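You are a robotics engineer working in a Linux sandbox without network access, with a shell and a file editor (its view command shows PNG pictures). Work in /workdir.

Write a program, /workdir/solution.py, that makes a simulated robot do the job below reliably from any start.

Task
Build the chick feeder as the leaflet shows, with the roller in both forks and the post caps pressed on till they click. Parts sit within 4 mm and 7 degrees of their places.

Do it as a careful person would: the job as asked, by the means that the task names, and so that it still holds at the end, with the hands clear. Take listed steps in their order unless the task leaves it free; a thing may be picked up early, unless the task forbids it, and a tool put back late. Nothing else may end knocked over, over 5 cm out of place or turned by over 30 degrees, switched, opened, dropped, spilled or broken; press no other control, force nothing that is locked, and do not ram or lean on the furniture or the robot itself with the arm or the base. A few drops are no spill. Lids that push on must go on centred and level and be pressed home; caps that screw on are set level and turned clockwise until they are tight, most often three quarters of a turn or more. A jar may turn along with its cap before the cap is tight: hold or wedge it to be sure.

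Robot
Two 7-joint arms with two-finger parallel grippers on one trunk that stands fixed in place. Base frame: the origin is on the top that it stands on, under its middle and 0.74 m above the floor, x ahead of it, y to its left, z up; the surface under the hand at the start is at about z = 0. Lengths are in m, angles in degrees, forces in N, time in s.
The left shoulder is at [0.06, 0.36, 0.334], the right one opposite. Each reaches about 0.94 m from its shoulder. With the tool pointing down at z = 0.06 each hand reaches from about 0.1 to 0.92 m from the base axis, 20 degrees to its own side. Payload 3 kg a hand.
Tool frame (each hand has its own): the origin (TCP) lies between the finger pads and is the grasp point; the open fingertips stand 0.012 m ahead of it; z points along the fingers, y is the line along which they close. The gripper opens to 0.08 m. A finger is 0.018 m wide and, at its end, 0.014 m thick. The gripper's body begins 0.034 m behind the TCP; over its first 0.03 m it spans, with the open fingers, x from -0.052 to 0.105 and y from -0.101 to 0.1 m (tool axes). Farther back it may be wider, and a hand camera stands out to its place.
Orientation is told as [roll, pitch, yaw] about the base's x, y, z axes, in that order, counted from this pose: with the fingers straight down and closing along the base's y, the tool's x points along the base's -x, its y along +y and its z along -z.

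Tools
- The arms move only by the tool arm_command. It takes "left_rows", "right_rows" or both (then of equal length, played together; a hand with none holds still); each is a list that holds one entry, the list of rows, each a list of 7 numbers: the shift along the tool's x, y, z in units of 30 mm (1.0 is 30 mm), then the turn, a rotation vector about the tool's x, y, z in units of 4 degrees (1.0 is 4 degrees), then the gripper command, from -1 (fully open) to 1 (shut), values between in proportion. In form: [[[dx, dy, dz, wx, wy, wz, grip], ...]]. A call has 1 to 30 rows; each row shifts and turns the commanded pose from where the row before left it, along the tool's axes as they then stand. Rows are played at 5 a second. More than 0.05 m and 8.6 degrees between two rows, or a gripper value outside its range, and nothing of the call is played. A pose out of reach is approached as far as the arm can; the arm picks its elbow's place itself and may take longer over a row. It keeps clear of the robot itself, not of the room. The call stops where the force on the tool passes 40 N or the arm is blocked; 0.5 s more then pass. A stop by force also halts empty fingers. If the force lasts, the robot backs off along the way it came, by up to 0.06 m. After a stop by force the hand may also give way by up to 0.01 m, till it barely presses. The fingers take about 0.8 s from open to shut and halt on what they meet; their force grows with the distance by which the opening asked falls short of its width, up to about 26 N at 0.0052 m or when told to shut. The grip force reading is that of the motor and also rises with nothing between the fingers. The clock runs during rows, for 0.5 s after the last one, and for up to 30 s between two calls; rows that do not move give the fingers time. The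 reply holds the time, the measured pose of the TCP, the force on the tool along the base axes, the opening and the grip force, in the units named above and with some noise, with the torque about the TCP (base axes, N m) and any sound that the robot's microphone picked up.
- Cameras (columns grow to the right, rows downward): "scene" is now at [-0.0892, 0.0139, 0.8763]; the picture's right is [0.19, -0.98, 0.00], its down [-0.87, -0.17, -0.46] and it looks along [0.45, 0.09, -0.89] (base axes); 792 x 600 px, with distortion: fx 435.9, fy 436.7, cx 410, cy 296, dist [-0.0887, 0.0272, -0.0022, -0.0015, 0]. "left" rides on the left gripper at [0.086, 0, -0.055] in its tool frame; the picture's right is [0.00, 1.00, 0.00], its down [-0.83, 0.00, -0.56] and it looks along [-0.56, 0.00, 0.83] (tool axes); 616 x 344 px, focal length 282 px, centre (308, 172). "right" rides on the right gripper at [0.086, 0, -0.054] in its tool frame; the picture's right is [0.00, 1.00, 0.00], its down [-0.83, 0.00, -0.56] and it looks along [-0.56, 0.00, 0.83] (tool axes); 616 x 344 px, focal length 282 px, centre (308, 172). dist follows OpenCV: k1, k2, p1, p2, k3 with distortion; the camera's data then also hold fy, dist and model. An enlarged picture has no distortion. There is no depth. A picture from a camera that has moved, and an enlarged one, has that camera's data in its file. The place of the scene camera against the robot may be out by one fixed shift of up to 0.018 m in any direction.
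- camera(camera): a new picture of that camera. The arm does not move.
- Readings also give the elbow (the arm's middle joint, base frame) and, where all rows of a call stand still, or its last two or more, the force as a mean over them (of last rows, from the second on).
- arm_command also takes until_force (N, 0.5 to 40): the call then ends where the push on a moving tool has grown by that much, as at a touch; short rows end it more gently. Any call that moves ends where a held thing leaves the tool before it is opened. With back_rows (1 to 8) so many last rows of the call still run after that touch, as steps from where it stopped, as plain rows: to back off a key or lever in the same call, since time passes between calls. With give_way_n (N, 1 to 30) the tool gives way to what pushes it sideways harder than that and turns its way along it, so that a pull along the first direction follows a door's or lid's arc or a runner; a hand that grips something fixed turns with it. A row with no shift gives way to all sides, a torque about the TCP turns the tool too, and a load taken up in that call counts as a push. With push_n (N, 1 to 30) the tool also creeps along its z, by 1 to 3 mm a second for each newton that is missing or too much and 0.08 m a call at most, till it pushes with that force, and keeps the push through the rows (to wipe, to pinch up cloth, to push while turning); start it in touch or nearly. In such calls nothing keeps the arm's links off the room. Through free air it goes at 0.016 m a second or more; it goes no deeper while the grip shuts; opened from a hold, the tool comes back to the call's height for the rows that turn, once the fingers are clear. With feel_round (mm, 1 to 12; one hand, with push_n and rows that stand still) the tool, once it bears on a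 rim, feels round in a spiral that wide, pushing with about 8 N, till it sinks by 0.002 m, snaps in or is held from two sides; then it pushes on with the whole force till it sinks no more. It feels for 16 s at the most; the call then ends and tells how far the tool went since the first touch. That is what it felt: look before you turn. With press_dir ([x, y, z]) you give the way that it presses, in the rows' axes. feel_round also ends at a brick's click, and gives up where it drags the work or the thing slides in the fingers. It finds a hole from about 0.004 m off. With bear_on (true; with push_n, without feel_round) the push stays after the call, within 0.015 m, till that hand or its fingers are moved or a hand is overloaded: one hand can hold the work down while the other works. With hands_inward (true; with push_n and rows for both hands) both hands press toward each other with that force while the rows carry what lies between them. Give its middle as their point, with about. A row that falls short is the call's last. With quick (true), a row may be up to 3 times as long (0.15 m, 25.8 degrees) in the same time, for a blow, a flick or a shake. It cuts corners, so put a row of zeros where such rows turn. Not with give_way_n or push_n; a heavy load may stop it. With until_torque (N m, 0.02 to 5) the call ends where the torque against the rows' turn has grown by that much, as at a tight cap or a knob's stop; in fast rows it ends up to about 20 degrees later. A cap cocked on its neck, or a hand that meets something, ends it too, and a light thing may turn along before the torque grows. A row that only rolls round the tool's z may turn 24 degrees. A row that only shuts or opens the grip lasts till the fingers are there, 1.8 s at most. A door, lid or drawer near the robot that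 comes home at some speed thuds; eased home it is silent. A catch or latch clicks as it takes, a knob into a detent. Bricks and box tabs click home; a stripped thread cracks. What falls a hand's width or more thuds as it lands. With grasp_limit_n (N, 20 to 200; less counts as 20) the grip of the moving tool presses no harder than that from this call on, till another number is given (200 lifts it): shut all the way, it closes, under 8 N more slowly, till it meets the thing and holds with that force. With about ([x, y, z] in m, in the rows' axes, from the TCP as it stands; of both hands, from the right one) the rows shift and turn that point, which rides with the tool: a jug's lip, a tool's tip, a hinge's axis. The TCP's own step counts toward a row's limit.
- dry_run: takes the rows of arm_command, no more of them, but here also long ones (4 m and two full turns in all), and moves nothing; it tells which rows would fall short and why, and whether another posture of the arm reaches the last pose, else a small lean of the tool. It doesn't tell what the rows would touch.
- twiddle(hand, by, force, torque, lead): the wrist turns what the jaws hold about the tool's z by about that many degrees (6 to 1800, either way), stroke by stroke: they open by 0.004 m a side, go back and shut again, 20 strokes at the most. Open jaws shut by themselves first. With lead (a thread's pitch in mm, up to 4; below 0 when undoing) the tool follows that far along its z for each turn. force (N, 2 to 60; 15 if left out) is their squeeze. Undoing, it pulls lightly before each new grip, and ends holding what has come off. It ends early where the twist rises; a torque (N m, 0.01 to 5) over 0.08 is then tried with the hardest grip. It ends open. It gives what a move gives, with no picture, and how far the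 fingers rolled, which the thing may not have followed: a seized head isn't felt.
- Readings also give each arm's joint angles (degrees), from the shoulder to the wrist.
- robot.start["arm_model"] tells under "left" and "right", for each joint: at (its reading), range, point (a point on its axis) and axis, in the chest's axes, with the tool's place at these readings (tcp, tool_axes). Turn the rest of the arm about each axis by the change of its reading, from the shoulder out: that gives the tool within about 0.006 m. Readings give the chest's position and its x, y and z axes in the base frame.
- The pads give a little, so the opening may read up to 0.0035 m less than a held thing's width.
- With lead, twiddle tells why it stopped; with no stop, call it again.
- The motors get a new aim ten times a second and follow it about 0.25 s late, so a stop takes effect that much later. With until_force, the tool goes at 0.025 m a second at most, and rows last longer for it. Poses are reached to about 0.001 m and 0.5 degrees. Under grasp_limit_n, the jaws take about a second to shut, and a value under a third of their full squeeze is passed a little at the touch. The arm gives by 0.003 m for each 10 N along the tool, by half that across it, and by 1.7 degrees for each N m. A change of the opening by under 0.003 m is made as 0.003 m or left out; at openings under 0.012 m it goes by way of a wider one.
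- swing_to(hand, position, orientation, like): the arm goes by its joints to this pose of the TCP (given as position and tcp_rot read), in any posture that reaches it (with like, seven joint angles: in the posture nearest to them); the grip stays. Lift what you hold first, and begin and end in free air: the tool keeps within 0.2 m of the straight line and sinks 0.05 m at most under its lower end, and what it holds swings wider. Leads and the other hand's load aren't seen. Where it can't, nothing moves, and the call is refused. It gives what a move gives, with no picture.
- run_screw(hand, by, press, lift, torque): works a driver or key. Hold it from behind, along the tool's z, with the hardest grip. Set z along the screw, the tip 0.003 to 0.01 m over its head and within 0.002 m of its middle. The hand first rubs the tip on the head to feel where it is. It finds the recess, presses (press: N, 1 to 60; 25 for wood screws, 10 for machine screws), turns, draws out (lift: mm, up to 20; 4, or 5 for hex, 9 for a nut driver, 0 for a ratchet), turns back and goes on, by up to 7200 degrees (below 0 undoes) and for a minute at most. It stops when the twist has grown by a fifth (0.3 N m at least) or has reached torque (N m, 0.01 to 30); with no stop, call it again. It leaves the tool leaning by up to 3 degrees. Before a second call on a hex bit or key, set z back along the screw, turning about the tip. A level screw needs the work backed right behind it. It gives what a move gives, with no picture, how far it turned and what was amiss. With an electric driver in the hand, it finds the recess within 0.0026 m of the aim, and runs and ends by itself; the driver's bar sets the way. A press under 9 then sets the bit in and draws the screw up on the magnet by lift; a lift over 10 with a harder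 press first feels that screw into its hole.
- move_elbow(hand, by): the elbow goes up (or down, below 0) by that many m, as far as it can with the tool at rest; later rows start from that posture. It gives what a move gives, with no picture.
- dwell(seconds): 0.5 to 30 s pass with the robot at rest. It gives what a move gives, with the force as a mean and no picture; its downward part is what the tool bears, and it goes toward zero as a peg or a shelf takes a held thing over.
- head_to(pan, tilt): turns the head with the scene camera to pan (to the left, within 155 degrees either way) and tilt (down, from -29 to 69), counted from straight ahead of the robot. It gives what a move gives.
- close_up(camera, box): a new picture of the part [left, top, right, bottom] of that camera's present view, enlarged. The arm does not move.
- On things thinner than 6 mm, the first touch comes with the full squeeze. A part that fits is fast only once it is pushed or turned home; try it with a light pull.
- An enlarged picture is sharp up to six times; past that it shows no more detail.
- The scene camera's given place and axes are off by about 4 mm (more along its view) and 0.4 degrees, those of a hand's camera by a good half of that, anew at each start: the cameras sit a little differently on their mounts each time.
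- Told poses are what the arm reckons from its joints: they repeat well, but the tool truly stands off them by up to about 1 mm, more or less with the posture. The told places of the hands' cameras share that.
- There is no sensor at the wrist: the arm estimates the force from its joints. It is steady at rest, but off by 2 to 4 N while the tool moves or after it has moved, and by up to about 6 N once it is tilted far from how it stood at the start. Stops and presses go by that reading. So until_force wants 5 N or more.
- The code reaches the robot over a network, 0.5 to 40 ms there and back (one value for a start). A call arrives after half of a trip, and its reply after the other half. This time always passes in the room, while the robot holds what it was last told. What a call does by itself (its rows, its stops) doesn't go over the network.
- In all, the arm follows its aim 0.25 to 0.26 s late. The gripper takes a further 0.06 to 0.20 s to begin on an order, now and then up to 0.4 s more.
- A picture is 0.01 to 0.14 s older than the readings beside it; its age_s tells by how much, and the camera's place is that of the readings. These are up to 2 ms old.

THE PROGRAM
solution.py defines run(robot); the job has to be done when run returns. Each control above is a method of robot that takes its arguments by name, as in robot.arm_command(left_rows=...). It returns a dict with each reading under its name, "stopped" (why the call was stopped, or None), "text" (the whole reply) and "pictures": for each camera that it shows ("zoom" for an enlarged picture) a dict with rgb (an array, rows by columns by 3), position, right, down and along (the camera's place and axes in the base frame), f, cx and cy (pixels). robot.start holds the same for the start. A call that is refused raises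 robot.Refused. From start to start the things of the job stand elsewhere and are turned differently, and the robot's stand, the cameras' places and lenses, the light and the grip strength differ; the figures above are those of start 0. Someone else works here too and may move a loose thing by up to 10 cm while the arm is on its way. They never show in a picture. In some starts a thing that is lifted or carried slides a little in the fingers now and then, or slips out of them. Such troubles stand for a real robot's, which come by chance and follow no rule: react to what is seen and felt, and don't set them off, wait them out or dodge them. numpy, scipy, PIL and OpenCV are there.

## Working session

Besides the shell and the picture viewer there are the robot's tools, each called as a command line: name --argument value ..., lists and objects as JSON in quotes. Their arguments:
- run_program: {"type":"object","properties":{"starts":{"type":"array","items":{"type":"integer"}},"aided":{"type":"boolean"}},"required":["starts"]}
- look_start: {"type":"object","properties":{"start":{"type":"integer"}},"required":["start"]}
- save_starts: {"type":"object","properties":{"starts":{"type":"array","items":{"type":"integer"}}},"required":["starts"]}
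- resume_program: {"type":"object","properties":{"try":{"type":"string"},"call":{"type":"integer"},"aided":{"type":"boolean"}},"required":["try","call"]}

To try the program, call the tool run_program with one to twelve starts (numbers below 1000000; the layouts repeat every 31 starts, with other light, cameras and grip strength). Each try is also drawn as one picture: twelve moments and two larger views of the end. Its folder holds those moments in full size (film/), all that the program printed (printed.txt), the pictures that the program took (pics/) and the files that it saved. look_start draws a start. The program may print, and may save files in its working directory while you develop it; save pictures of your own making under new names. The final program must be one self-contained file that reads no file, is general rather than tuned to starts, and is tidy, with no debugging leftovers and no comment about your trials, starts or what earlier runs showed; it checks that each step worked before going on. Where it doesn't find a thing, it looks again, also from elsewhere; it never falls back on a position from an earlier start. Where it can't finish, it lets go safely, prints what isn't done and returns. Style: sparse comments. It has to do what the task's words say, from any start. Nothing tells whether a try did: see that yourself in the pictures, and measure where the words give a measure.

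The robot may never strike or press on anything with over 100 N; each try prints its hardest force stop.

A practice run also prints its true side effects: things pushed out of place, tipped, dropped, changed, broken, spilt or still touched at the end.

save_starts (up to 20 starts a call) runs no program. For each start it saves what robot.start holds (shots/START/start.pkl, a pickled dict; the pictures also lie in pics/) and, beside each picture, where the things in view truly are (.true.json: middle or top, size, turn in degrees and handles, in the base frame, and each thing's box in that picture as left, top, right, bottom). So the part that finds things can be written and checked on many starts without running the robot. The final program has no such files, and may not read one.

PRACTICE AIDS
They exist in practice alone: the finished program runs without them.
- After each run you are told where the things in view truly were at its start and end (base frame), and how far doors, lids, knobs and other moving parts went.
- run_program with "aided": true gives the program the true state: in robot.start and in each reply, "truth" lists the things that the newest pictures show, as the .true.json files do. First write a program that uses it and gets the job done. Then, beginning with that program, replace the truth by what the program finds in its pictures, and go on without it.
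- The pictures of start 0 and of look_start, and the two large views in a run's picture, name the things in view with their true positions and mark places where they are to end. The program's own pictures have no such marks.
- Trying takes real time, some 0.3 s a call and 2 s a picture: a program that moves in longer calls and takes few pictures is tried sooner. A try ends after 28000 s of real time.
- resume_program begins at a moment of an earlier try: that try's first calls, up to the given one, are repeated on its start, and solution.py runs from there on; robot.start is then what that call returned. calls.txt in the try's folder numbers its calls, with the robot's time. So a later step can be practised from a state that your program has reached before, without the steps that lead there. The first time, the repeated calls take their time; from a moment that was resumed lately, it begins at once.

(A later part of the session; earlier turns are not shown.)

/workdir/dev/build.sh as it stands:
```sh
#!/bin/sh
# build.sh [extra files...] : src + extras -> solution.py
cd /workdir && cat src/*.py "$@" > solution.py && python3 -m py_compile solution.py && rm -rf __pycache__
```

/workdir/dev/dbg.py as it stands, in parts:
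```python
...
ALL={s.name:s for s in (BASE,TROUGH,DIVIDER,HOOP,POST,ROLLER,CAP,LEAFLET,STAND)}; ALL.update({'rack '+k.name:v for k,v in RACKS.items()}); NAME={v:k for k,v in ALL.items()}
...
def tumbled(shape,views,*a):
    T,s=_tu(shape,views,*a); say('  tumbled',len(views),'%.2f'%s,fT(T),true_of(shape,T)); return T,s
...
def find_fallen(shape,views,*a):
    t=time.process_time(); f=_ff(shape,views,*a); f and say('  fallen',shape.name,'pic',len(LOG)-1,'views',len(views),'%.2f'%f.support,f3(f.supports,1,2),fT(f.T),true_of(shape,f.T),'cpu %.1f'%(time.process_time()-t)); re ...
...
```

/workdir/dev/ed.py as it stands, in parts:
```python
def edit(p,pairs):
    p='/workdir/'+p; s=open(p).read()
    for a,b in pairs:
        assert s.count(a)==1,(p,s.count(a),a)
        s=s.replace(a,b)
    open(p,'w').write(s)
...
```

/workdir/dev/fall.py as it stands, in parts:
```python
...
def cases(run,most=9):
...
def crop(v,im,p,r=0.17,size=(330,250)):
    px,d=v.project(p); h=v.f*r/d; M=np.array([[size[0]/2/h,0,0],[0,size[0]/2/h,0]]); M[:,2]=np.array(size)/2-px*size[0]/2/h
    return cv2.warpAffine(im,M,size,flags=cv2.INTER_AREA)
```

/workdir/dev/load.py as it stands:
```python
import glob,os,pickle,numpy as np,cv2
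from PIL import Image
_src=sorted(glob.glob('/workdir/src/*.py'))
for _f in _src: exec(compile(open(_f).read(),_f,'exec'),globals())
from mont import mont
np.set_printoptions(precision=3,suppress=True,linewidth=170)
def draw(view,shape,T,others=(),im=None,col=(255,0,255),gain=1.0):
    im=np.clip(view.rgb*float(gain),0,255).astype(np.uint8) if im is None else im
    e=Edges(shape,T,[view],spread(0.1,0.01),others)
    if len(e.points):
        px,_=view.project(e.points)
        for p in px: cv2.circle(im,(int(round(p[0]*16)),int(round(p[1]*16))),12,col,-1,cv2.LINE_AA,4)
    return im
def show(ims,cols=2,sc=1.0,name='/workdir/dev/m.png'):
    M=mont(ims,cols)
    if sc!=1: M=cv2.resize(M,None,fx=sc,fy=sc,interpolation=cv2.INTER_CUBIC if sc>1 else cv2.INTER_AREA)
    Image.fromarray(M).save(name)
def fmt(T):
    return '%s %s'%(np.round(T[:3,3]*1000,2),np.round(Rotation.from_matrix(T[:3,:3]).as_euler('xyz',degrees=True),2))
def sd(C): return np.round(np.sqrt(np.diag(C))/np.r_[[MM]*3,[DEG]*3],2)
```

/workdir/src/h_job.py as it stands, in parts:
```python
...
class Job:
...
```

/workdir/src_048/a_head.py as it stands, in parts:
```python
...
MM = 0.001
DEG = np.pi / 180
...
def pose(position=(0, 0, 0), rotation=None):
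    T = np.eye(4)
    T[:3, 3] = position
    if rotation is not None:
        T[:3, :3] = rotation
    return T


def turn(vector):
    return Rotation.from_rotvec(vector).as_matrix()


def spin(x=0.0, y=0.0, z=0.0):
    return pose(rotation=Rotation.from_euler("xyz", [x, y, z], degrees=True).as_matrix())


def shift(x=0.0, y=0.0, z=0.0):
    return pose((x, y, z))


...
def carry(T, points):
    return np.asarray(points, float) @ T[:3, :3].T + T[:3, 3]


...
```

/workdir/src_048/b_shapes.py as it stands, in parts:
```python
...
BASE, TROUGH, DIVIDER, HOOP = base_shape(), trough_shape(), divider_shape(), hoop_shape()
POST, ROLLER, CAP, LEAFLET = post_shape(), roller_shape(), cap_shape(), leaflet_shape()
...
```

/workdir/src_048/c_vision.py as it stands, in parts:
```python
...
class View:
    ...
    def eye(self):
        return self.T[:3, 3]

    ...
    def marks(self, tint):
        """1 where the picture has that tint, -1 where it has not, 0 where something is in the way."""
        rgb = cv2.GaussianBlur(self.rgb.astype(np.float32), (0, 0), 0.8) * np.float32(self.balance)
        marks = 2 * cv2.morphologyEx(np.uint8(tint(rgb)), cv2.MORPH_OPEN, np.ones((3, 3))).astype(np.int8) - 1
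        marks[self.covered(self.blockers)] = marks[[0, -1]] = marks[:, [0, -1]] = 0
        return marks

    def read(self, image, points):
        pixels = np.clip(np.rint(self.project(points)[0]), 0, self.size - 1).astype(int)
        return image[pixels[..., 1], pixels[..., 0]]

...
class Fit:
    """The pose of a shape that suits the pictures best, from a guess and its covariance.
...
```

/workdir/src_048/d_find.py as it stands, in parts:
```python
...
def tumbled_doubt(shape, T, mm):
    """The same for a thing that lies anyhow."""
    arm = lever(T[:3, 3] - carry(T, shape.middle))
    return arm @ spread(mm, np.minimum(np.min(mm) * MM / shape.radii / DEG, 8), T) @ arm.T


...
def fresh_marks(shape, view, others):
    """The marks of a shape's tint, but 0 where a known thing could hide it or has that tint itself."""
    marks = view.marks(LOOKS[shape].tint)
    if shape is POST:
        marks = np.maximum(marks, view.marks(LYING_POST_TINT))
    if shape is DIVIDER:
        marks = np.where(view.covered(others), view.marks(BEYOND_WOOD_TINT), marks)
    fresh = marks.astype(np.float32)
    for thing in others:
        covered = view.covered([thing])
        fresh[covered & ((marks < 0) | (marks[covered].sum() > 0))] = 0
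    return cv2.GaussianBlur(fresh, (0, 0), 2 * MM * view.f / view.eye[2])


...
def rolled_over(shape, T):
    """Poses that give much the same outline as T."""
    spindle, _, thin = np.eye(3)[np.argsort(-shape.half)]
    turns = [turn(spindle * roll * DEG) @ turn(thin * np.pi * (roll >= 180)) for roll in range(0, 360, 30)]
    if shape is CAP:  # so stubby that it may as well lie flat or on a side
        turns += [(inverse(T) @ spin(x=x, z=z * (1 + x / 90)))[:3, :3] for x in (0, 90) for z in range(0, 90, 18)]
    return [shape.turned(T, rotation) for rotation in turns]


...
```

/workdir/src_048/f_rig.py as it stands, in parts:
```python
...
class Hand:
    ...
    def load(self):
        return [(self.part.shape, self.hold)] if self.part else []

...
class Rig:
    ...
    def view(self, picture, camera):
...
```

View /workdir/dev/m.png

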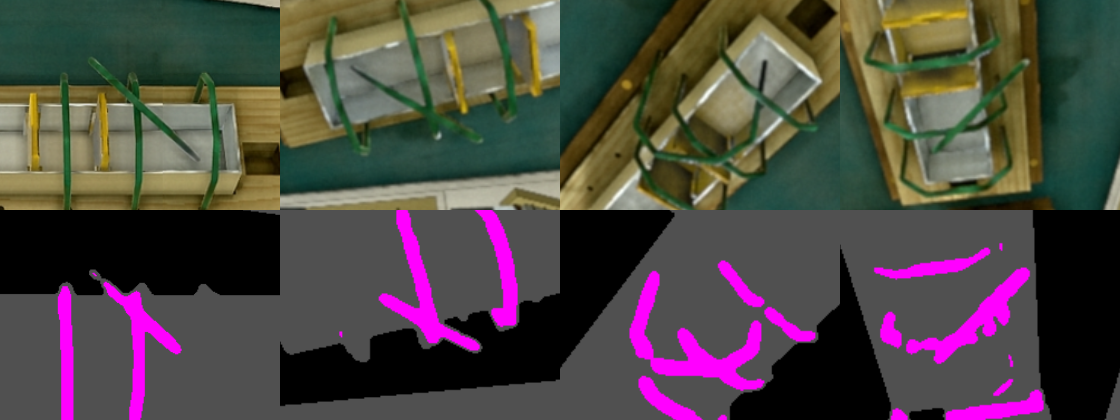

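```bash
cd /workdir/dev && grep -l "RETRIEVE hoop" ../runs/0[34]*/log.txt | sed 's/.*runs.//; s/.log.txt//' | tr '\n' ' ' > /tmp/hoopruns; cat /tmp/hoopruns; echo; cat truth.py | head -12; cat > t91.py <<'E'
from fall import *
import warnings; warnings.simplefilter('ignore')
out=[]
for run in open('/tmp/hoopruns').read().split():
    try: cs=cases(run)
    except Exception as e: print(run,'skip',type(e).__name__); continue
    for c in cs:
        if c['shape'] is HOOP and c['truth'] and len(c['views'])==4:
            for v in c['views']: v._smooth=None
            out.append(dict(run=run,views=c['views'],others=c['others'],last=c['last'],truth=c['truth'],places=c['places']))
def key(s): 
    return next((n for n,x in ALL.items() if x is s),s)
for c in out: c['others']=[(key(s),T) for s,T in c['others']]
pickle.dump(out,open('/tmp/hoopcases.pkl','wb')); print(len(out))
E
time python3 t91.py
```

```text
038_start101 039_start104 039_start105 039_start108 041_start112 041_start113 041_start114 041_start115 041_start116 041_start117 043_start113 043_start114 043_start115 043_start118 043_start119 046_start141 047_start135 047_start137 047_start138 047_start139 047_start140 047_start144 049_start140 
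from load import *
import json
def things(s):
    out={}
    for cam in ['scene','left','right']:
        for x in json.load(open(f'/workdir/shots/{s}/pics/000_{cam}.true.json'))['things']:
            out[(x['name'],tuple(x['centre']))]=x
    return list(out.values())
def placed(th):
    out=[]
    for x in th:
        c=x['centre'];n=x['name'];y=x['yaw']
34
real	2m21.023s
user	2m31.856s
sys	0m10.423s
```

```bash
cd /workdir/dev && ls -la /tmp/hoopcases.pkl && cat > t92.py <<'E'
from fall import *
import warnings,time; warnings.simplefilter('ignore')
C=pickle.load(open('/tmp/hoopcases.pkl','rb')); good=0
sel=[int(a) for a in sys.argv[1:]] or range(len(C))
for i in sel:
    c=C[i]; c['shape']=HOOP; views=c['views']
    for v in views: v.blockers=[(s,T) for s,T in v.blockers]
    others=[(ALL[s] if isinstance(s,str) else s,T) for s,T in c['others']]
    T=c['last']; near=np.array(c['truth']['centre']); P=c['places']; P=P[np.linalg.norm(P-near,axis=1)<0.25]
    for k in range(2,5): T,s=tumbled(HOOP,views[:k],P,others,T)
    f=find_fallen(HOOP,views,[c['last'],*rolled_over(HOOP,T)],others)
    e=f and np.linalg.norm(carry(f.T,(0,0,.048))-near)*1000; ok=bool(f and f.support>0.45 and (f.supports>0.35).sum()>2); good+=ok and e<5
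    print(i,c['run'],'rough %.2f %.0f'%(s,np.linalg.norm(carry(T,(0,0,.048))-near)*1000),f and 'fit %.2f %.0f'%(f.support,e),'OK' if ok and e<5 else 'WRONG' if ok else 'none',flush=True)
print(good,len(sel))
E
time python3 t92.py > /tmp/before.txt; grep -v OK /tmp/before.txt
```

```text
-rw-r--r-- 1 agent agent 473814196 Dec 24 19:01 /tmp/hoopcases.pkl
2 038_start101 rough 0.21 18 fit 0.41 19 none
3 039_start104 rough 0.31 5 fit 0.55 5 WRONG
4 039_start104 rough 0.40 192 fit 0.28 195 none
7 039_start108 rough 0.31 199 fit 0.20 205 none
8 039_start108 rough 0.27 247 fit 0.30 247 none
10 041_start113 rough 0.78 222 fit 0.61 223 WRONG
32 049_start140 rough 0.58 10 fit 0.34 16 none
33 049_start140 rough 0.67 29 fit 0.43 24 none
26 34
real	2m24.030s
user	3m5.465s
sys	0m5.578s
```

```bash
cd /workdir/dev && cat load.py | head; python3 - <<'E'
from ed import *
edit('src/d_find.py',[("""    fresh = marks.astype(np.float32)
    for thing in others:
        covered = view.covered([thing])
        fresh[covered & ((marks < 0) | (marks[covered].sum() > 0))] = 0
    return cv2.GaussianBlur(fresh, (0, 0), 2 * MM * view.f / view.eye[2])
""","""    fresh, per_mm = marks.astype(np.float32), MM * view.f / view.eye[2]
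    for thing in others:
        covered = view.covered([thing])
        fresh[covered & ((marks < 0) | (marks[covered].sum() > 0))] = 0
    alike = view.covered([thing for thing in others if thing[0] is shape])
    fresh[(marks > 0) & (cv2.distanceTransform(np.uint8(~alike), cv2.DIST_L2, 3) < 6 * per_mm)] = 0
    return cv2.GaussianBlur(fresh, (0, 0), 2 * per_mm)
""")])
E
python3 t92.py > /tmp/after.txt; diff <(cut -d' ' -f1-9 /tmp/before.txt) <(cut -d' ' -f1-9 /tmp/after.txt) | grep '^>' | grep -v OK; echo; grep -v OK /tmp/after.txt; sed -n '33,34p' /tmp/after.txt
```

```text
import glob,os,pickle,numpy as np,cv2
from PIL import Image
_src=sorted(glob.glob('/workdir/src/*.py'))
for _f in _src: exec(compile(open(_f).read(),_f,'exec'),globals())
from mont import mont
np.set_printoptions(precision=3,suppress=True,linewidth=170)
def draw(view,shape,T,others=(),im=None,col=(255,0,255),gain=1.0):
    im=np.clip(view.rgb*float(gain),0,255).astype(np.uint8) if im is None else im
    e=Edges(shape,T,[view],spread(0.1,0.01),others)
    if len(e.points):
> 4 039_start104 rough 0.41 193 None none
> 8 039_start108 rough 0.27 248 fit 0.22 243 none
> 32 049_start140 rough 0.30 17 fit 0.36 17 none
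> 33 049_start140 rough 0.37 8 fit 0.39 13 none
> 28 34

4 039_start104 rough 0.41 193 None none
7 039_start108 rough 0.31 199 fit 0.20 205 none
8 039_start108 rough 0.27 248 fit 0.22 243 none
10 041_start113 rough 0.78 222 fit 0.61 223 WRONG
32 049_start140 rough 0.30 17 fit 0.36 17 none
33 049_start140 rough 0.37 8 fit 0.39 13 none
28 34
32 049_start140 rough 0.30 17 fit 0.36 17 none
33 049_start140 rough 0.37 8 fit 0.39 13 none
```

```bash
cd /workdir/dev && cat > t93.py <<'E'
from fall import *
import warnings,time; warnings.simplefilter('ignore')
C=pickle.load(open('/tmp/hoopcases.pkl','rb')); c=C[int(sys.argv[1])]; views=c['views']; x=c['truth']
others=[(ALL[s] if isinstance(s,str) else s,T) for s,T in c['others']]; near=np.array(x['centre']); R=[]
for d in range(0,360,30):
    T=shift(*near)@pose(rotation=turn(np.array([np.cos(d*DEG),np.sin(d*DEG),0])*x['tilt']*DEG))@spin(z=x['yaw'])@shift(z=-.048)
    f=Fit(HOOP,T,tumbled_doubt(HOOP,T,4),views,others); R.append(f)
f=max(R,key=lambda f:f.support); print('%.2f'%f.support,f.supports,fmt(f.T),(carry(f.T,(0,0,.048))-near)*1000)
T=c['last']; P=c['places']; P=P[np.linalg.norm(P-near,axis=1)<0.25]
for k in range(2,5): T,s=tumbled(HOOP,views[:k],P,others,T); print(k,'%.2f'%s,fmt(T))
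T2,s2=tumbled(HOOP,views,P,others,f.T); print('from true','%.2f'%s2,fmt(T2))
ims=[]
for v in views:
    m=fresh_marks(HOOP,v,others); col=np.zeros_like(v.rgb); col[m>0.3]=(0,160,0); col[np.abs(m)<=0.3]=(80,80,80)
    im=draw(v,HOOP,f.T,im=col.copy(),col=(255,255,0)); im=draw(v,HOOP,T,im=im,col=(255,0,255)); ims.append(crop(v,im,near,0.08,(280,210)))
show(ims,4,1.0)
E
python3 t93.py 33
```

```text
0.53 [0.418 0.478 0.618 0.602] [ 369.32 -131.69   27.71] [ -9.61 -25.37 -48.06] [ 0.733 -0.248 -0.532]
2 0.26 [354.71 -63.68  60.69] [  25.52   17.22 -133.85]
3 0.33 [ 326.63 -115.1   111.69] [144.32  26.72 132.3 ]
4 0.37 [ 326.1  -114.84  113.17] [144.26  26.65 132.15]
from true 0.41 [ 370.73 -130.71   27.58] [ -8.35 -25.75 -47.97]
```

View /workdir/dev/m.png

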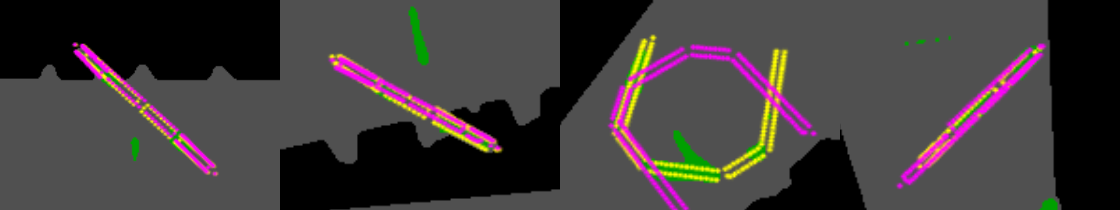

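```bash
cd /workdir/dev && python3 - <<'E'
from ed import *
edit('src/d_find.py',[("""    if shape is CAP:  # so stubby""","""    if shape is HOOP:
        turns = [turn(thin * roll * DEG) for roll in range(0, 360, 15)]
    if shape is CAP:  # so stubby""")])
E
python3 t92.py > /tmp/after2.txt; grep -v OK /tmp/after2.txt; sed -n '33,34p' /tmp/after2.txt
```

```text
4 039_start104 rough 0.41 193 fit 0.53 189 WRONG
7 039_start108 rough 0.31 199 fit 0.21 200 none
8 039_start108 rough 0.27 248 fit 0.22 243 none
10 041_start113 rough 0.78 222 fit 0.61 223 WRONG
32 049_start140 rough 0.30 17 fit 0.42 7 none
33 049_start140 rough 0.37 8 fit 0.44 3 none
28 34
32 049_start140 rough 0.30 17 fit 0.42 7 none
33 049_start140 rough 0.37 8 fit 0.44 3 none
```

```bash
cd /workdir/dev && cat > t94.py <<'E'
from fall import *
import warnings,time; warnings.simplefilter('ignore')
C=pickle.load(open('/tmp/hoopcases.pkl','rb')); ims=[]
for i in map(int,sys.argv[1:]):
    c=C[i]; views=c['views']; x=c['truth']
    others=[(ALL[s] if isinstance(s,str) else s,T) for s,T in c['others']]; near=np.array(x['centre'])
    T=c['last']; P=c['places']; P=P[np.linalg.norm(P-near,axis=1)<0.25]
    for k in range(2,5): T,s=tumbled(HOOP,views[:k],P,others,T)
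    f=find_fallen(HOOP,views,[c['last'],*rolled_over(HOOP,T)],others)
    print(i,x['centre'],x['tilt'],'fit %.2f'%f.support,f.supports,fmt(f.T),'known',[np.round(T[:3,3]*1000) for s,T in others if s is HOOP])
    for v in views: ims.append(crop(v,draw(v,HOOP,f.T),carry(f.T,HOOP.middle),0.1,(280,210)))
show(ims,4,1.0)
E
python3 t94.py 4 10
```

```text
4 [0.446, -0.11, 0.06] 27 fit 0.53 [0.509 0.433 0.602 0.568] [ 630.13 -102.58    4.72] [-94.86 -89.76 175.37] known [array([ 415., -378.,    4.]), array([ 385., -104.,   16.]), array([ 415., -422.,    4.])]
10 [0.415, -0.326, 0.052] 3 fit 0.61 [0.657 0.617 0.55  0.609] [400.72 -57.45  45.85] [177.68 -75.64 -90.35] known [array([ 415., -235.,    4.]), array([ 416., -280.,    4.]), array([ 415., -191.,    4.]), array([ 419., -305.,    4.])]
```

View /workdir/dev/m.png

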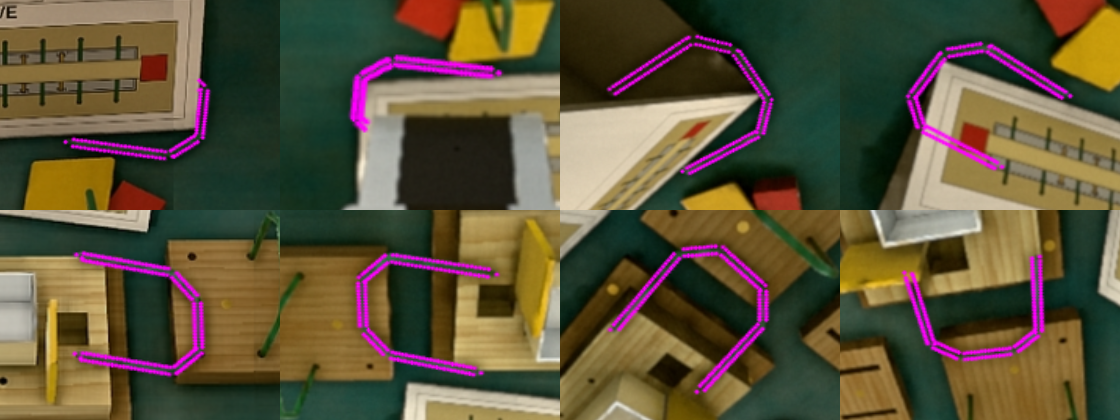

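```bash
cd /workdir && cat dev/res.sh; ls runs/049_start140/ | tr '\n' ' '; dev/res.sh "049_start140:294"; tail -c 300 solution.py | cut -c1-200
```

```text
#!/bin/sh
# res.sh "RUN:CALL RUN:CALL ..." [extras] : logging build that goes on from runs/RUN/state_CALL.pkl (picked by the robot's time)
cd /workdir
python3 - $1 > /tmp/blob.py <<'P'
import sys,base64,pickle,re
sts=[]
for a in sys.argv[1:]:
    run,call=a.split(':'); st=pickle.load(open(f'runs/{run}/state_{call}.pkl','rb'))
    st['t']=float(re.search(r'#%s t=(\d+)'%call,open(f'runs/{run}/log.txt').read()).group(1)) if 't' not in st else st['t']; sts.append(st)
print("\nimport base64\nRESUMES=pickle.loads(base64.b64decode(%r))\nJob.survey=lambda j: load_state(j,STATE['resume'])"%base64.b64encode(pickle.dumps(sts)))
P
shift; dev/build.sh dev/dbg.py /tmp/blob.py "$@"
calls.txt film film.png log.pkl log.txt pics printed.txt solution.py state_124.pkl state_163.pkl state_192.pkl state_222.pkl state_255.pkl state_294.pkl state_360.pkl state_39.pkl state_396.pkl state_446.pkl state_497.pkl state_548.pkl state_599.pkl state_650.pkl state_69.pkl state_701.pkl state_752.pkl state_803.pkl state_856.pkl state_907.pkl state_958.pkl PXCj1woaUaAVoCEsAhZRoCoeUUpQoSwFLBEsEhpRoEolDgBstUkL2Ee4/9AuKdKjj1b8w4wfmq5WgvASt3+mAQ9s/9AuKdKjj1b8bLVJC9hHuvyRdHTIxJYg8Lc0lm9jYwL8GXBQzJqahvAAAAAAAAAAA////////77+mYumPVpPSPwAAAAAAAAAAAAAAAAAAAAAAAAA
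Job.survey=lambda j: load_state(j,STATE['resume'])
```

```bash
cd /workdir && grep -n "" runs/049_start140/calls.txt | sed -n '292,297p' | cut -c1-120; grep -n "def work" -A4 src/h_job.py
```

```text
292:292 380.1 s camera
293:293 387.0 s swing_to
294:294 387.0 s camera
295:295 401.3 s swing_to
296:296 402.4 s arm_command
297:297 405.1 s swing_to
636:    def work(self):
637-        self.survey()
638-        for step in self.steps:
639-            self.complete(step)
640-
```

```bash
cd /workdir && grep -n "Job.work\|Job.complete" dev/x*.py | cut -c1-160; cat dev/xs2.py dev/xd2.py /tmp/dc.py; cat >> dev/dbg.py <<'E'
_complete=Job.complete
Job.complete=lambda self,step: step.part or _complete(self,step)
E
dev/res.sh "049_start140:294"
```

```text
dev/x6.py:17:Job.work=_work
dev/x8.py:32:Job.work=_work
dev/x9.py:14:Job.work=_work
dev/xs.py:3:_complete=Job.complete
dev/xs.py:10:Job.complete=_cs
dev/xs2.py:3:_complete=Job.complete; GAVE=set()
dev/xs2.py:17:Job.complete=_cs

# short job with one part of most kinds
_complete=Job.complete; GAVE=set()
def _cs(self,step):
    i=self.steps.index(step)
    if i not in KEEP or step.shape in GAVE: return
    try: _complete(self,step)
    except Trouble:
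        say('  !! GAVE UP'); GAVE.add(step.shape)
        if step.shape in (POST,TROUGH): raise
        self.lost={}; self.steps=[s for s in self.steps]; step.shape_=step.shape
        self.room.parts=[p for p in self.room.parts if not (p.shape is step.shape and p.rest is None and not p.built)]
        for h in self.by_load(): self.free(h)
        MISS.add(step.shape)
MISS=set(); _missing=Job.missing
Job.missing=lambda self,shape:0 if shape in MISS else _missing(self,shape)
Job.complete=_cs
Job.look_ahead=lambda self:None
RESTARTS=4

# drop test: opens the jaws part of the way through the lift
DROPS={}; RNG=[]
_grip=Job.grip
def _g(self,plan):
    _grip(self,plan); sh=plan.part.shape; key=sum(bool(s.part) for s in self.steps); hand=plan.hand
    if not RNG: RNG.append(np.random.default_rng(int(abs(self.room.base[0,3])*1e6)))
    if DROPS.get(key,0)<DROP_COUNT.get(sh.name,0) and not self.rig.other(hand).part:
        DROPS[key]=DROPS.get(key,0)+1; h=RNG[0].uniform(0.025,0.095)
        self.rig.go(hand,raised(hand.aim,h,hand.way),step=0.01)
        say('  DROP',sh.name,'%.0f'%(h*1000),fT(hand.T@hand.hold)); self.rig.jaws(hand,0.08 if sh is TROUGH else hand.width+0.005); self.rig.robot.dwell(seconds=1)
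        self.rig.go(hand,raised(hand.aim,0.02,hand.way)) if hand.part and not hand.empty() and not setattr(hand,'held_width',0) else None
        hand.held_width=1.0; hand.way_out=raised(hand.aim,0.04,hand.way)
        raise Dropped('test drop')
Job.grip=_g
DROP_COUNT={"divider":1,"hoop":1,"post":1}; KEEP=(0,1,2,3,4,8)
```

resume_program --try "049_start140" --call 294 --aided true

```text
start 140: the program ran to its end; ended at 934 s after 379 calls; force stops 0; side effects: none; picture: runs/050_start140/film.png
truly, at the start (base frame, m): feed trough middle [0.168, -0.089, 0.02], turned 76.0 degrees; wire hoop middle [0.365, -0.299, 0.052], turned -90.0 degrees; wire hoop middle [0.365, -0.343, 0.052], turned -90.0 degrees; wire hoop middle [0.365, -0.387, 0.052], turned -90.0 degrees; wire hoop middle [0.365, -0.431, 0.052], turned -90.0 degrees; wire hoop middle [0.365, -0.475, 0.052], turned -90.0 degrees; trough divider middle [0.23, -0.3, 0.033], turned -90.0 degrees; forked post middle [0.325, 0.33, 0.076], turned -90.0 degrees; trough divider middle [0.23, -0.35, 0.033], turned -90.0 degrees; forked post middle [0.325, 0.255, 0.076], turned -90.0 degrees; guard roller middle [0.086, 0.143, 0.013], turned -27.0 degrees; post cap middle [0.184, -0.254, 0.009], turned 155.0 degrees; leaflet middle [0.604, -0.128, 0.133], turned -99.0 degrees; feeder base middle [0.335, -0.06, 0.019], turned -90.0 degrees
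truly, at the end (base frame, m): feed trough middle [0.334, -0.059, 0.051], turned 90.0 degrees; wire hoop middle [0.335, -0.158, 0.064], turned -90.0 degrees; wire hoop middle [0.334, -0.108, 0.064], turned -90.0 degrees; wire hoop middle [0.335, -0.011, 0.064], turned 90.0 degrees; wire hoop middle [0.334, -0.057, 0.064], turned -90.0 degrees; wire hoop middle [0.334, 0.037, 0.064], turned -90.0 degrees; trough divider middle [0.335, -0.083, 0.063], turned -90.0 degrees; forked post middle [0.334, 0.083, 0.087], turned -90.0 degrees; trough divider middle [0.334, -0.035, 0.063], turned -89.0 degrees; forked post middle [0.335, -0.203, 0.087], turned -90.0 degrees; guard roller middle [0.335, -0.06, 0.136], turned -90.0 degrees; post cap middle [0.335, -0.203, 0.16], turned -180.0 degrees; post cap middle [0.334, 0.083, 0.16], turned 90.0 degrees
The feeder is built.
```

```bash
cd /workdir && grep -nE "!!|PICK|BUILT|RETRIEVE|fallen|relay|rescue|REVIEWED|OVER|held thing|thud|sight" runs/050_start140/log.txt | cut -c1-170 | sed -n 1,24p
```

```text
1:  relay None cpu 3.2
3:  rescue 4.2 [510.0 160.0 -2.5][0.0 0.0 62.6] cpu 2.7
4:#296 t=0 PICK hoop right cost 4.2 tool [-9.6 14.2 102.1][45.8 -0.0 -90.0] part [378.4 -136.4 45.2][21.1 43.9 161.1]
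5:  sight pic 1 0.69 0.72 [-0.24 -2.07 3.57][-1.50 -0.40 -0.04] err[0.2 -0.2 2.2] tilt 48
6:  sight pic 2 0.67 0.70 [0.60 1.36 -1.76][0.96 -0.18 0.29] err[0.5 0.5 0.8] tilt 48
7:  sight pic 3 0.63 0.69 [0.10 0.02 0.02][0.07 -0.07 0.07] err[0.6 0.5 0.8] tilt 48
9:  sight pic 4 0.58 0.66 [-0.07 0.24 -0.88][0.13 0.01 -0.27] err[0.6 0.7 -0.0] tilt 48
11:  !! Trouble the hoop was not gripped well
12:  RETRIEVE hoop pic 12 [378.8 -136.8 46.1][21.2 44.6 161.3] None
17:  fallen hoop pic 14 views 4 0.51 [0.46 0.47 0.56 0.51] [369.2 -135.4 30.5][-6.1 -28.6 -48.3] err[-0.2 -0.9 -0.6] tilt 29 cpu 3.4
18:  REVIEWED t=434 pic 15 [('post', '[324 331 3]'), ('post', '[325 256 3]'), ('roller', '[85 142 15]'), ('cap', '[150 -161 0]'), ('cap', '[252 -493 0]')] missing []
19:  relay None cpu 6.7
21:  rescue 2.9 [510.0 160.0 -2.5][0.0 0.0 130.2] cpu 5.1
22:#326 t=434 PICK hoop left cost 2.9 tool [5.4 9.6 102.5][-28.9 4.7 -92.6] part [369.2 -135.4 30.5][-6.1 -28.6 -48.3]
23:  sight pic 15 0.61 0.62 [0.66 -0.48 -0.24][-0.31 0.07 0.18] err[0.4 -1.2 -1.0] tilt 29
24:  sight pic 16 0.60 0.62 [-0.19 0.10 -0.12][0.06 0.16 -0.10] err[0.4 -1.1 -1.1] tilt 29
25:  sight pic 17 0.53 0.61 [-0.49 0.21 0.32][0.10 0.19 -0.22] err[0.1 -1.0 -0.7] tilt 29
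27:  sight pic 18 0.62 0.65 [0.64 0.78 -1.06][0.57 -0.09 0.28] err[0.6 0.4 -0.5] tilt 29
28:  !! Trouble the hand does not get to the hoop
29:  RETRIEVE hoop pic 26 [369.8 -134.8 29.4][-6.1 -28.1 -48.2] None
33:  fallen hoop pic 28 views 4 0.57 [0.49 0.57 0.65 0.53] [369.7 -135.1 27.6][-9.9 -25.7 -46.1] err[0.5 0.4 -0.8] tilt 27 cpu 3.3
34:  REVIEWED t=501 pic 29 [('post', '[324 331 3]'), ('post', '[325 256 3]'), ('roller', '[85 142 15]'), ('cap', '[150 -161 0]'), ('cap', '[252 -493 0]')] missing []
35:  relay None cpu 4.6
37:  rescue 3.7 [510.0 160.0 -2.5][0.0 0.0 131.6] cpu 3.2
```

```bash
cd /workdir && dev/build.sh dev/dbg.py && rm -rf runs/0[12]*/pics runs/03*/pics && df -h . | tail -1
```

```text
/dev/vda        252G   20G   62G  25% /
```

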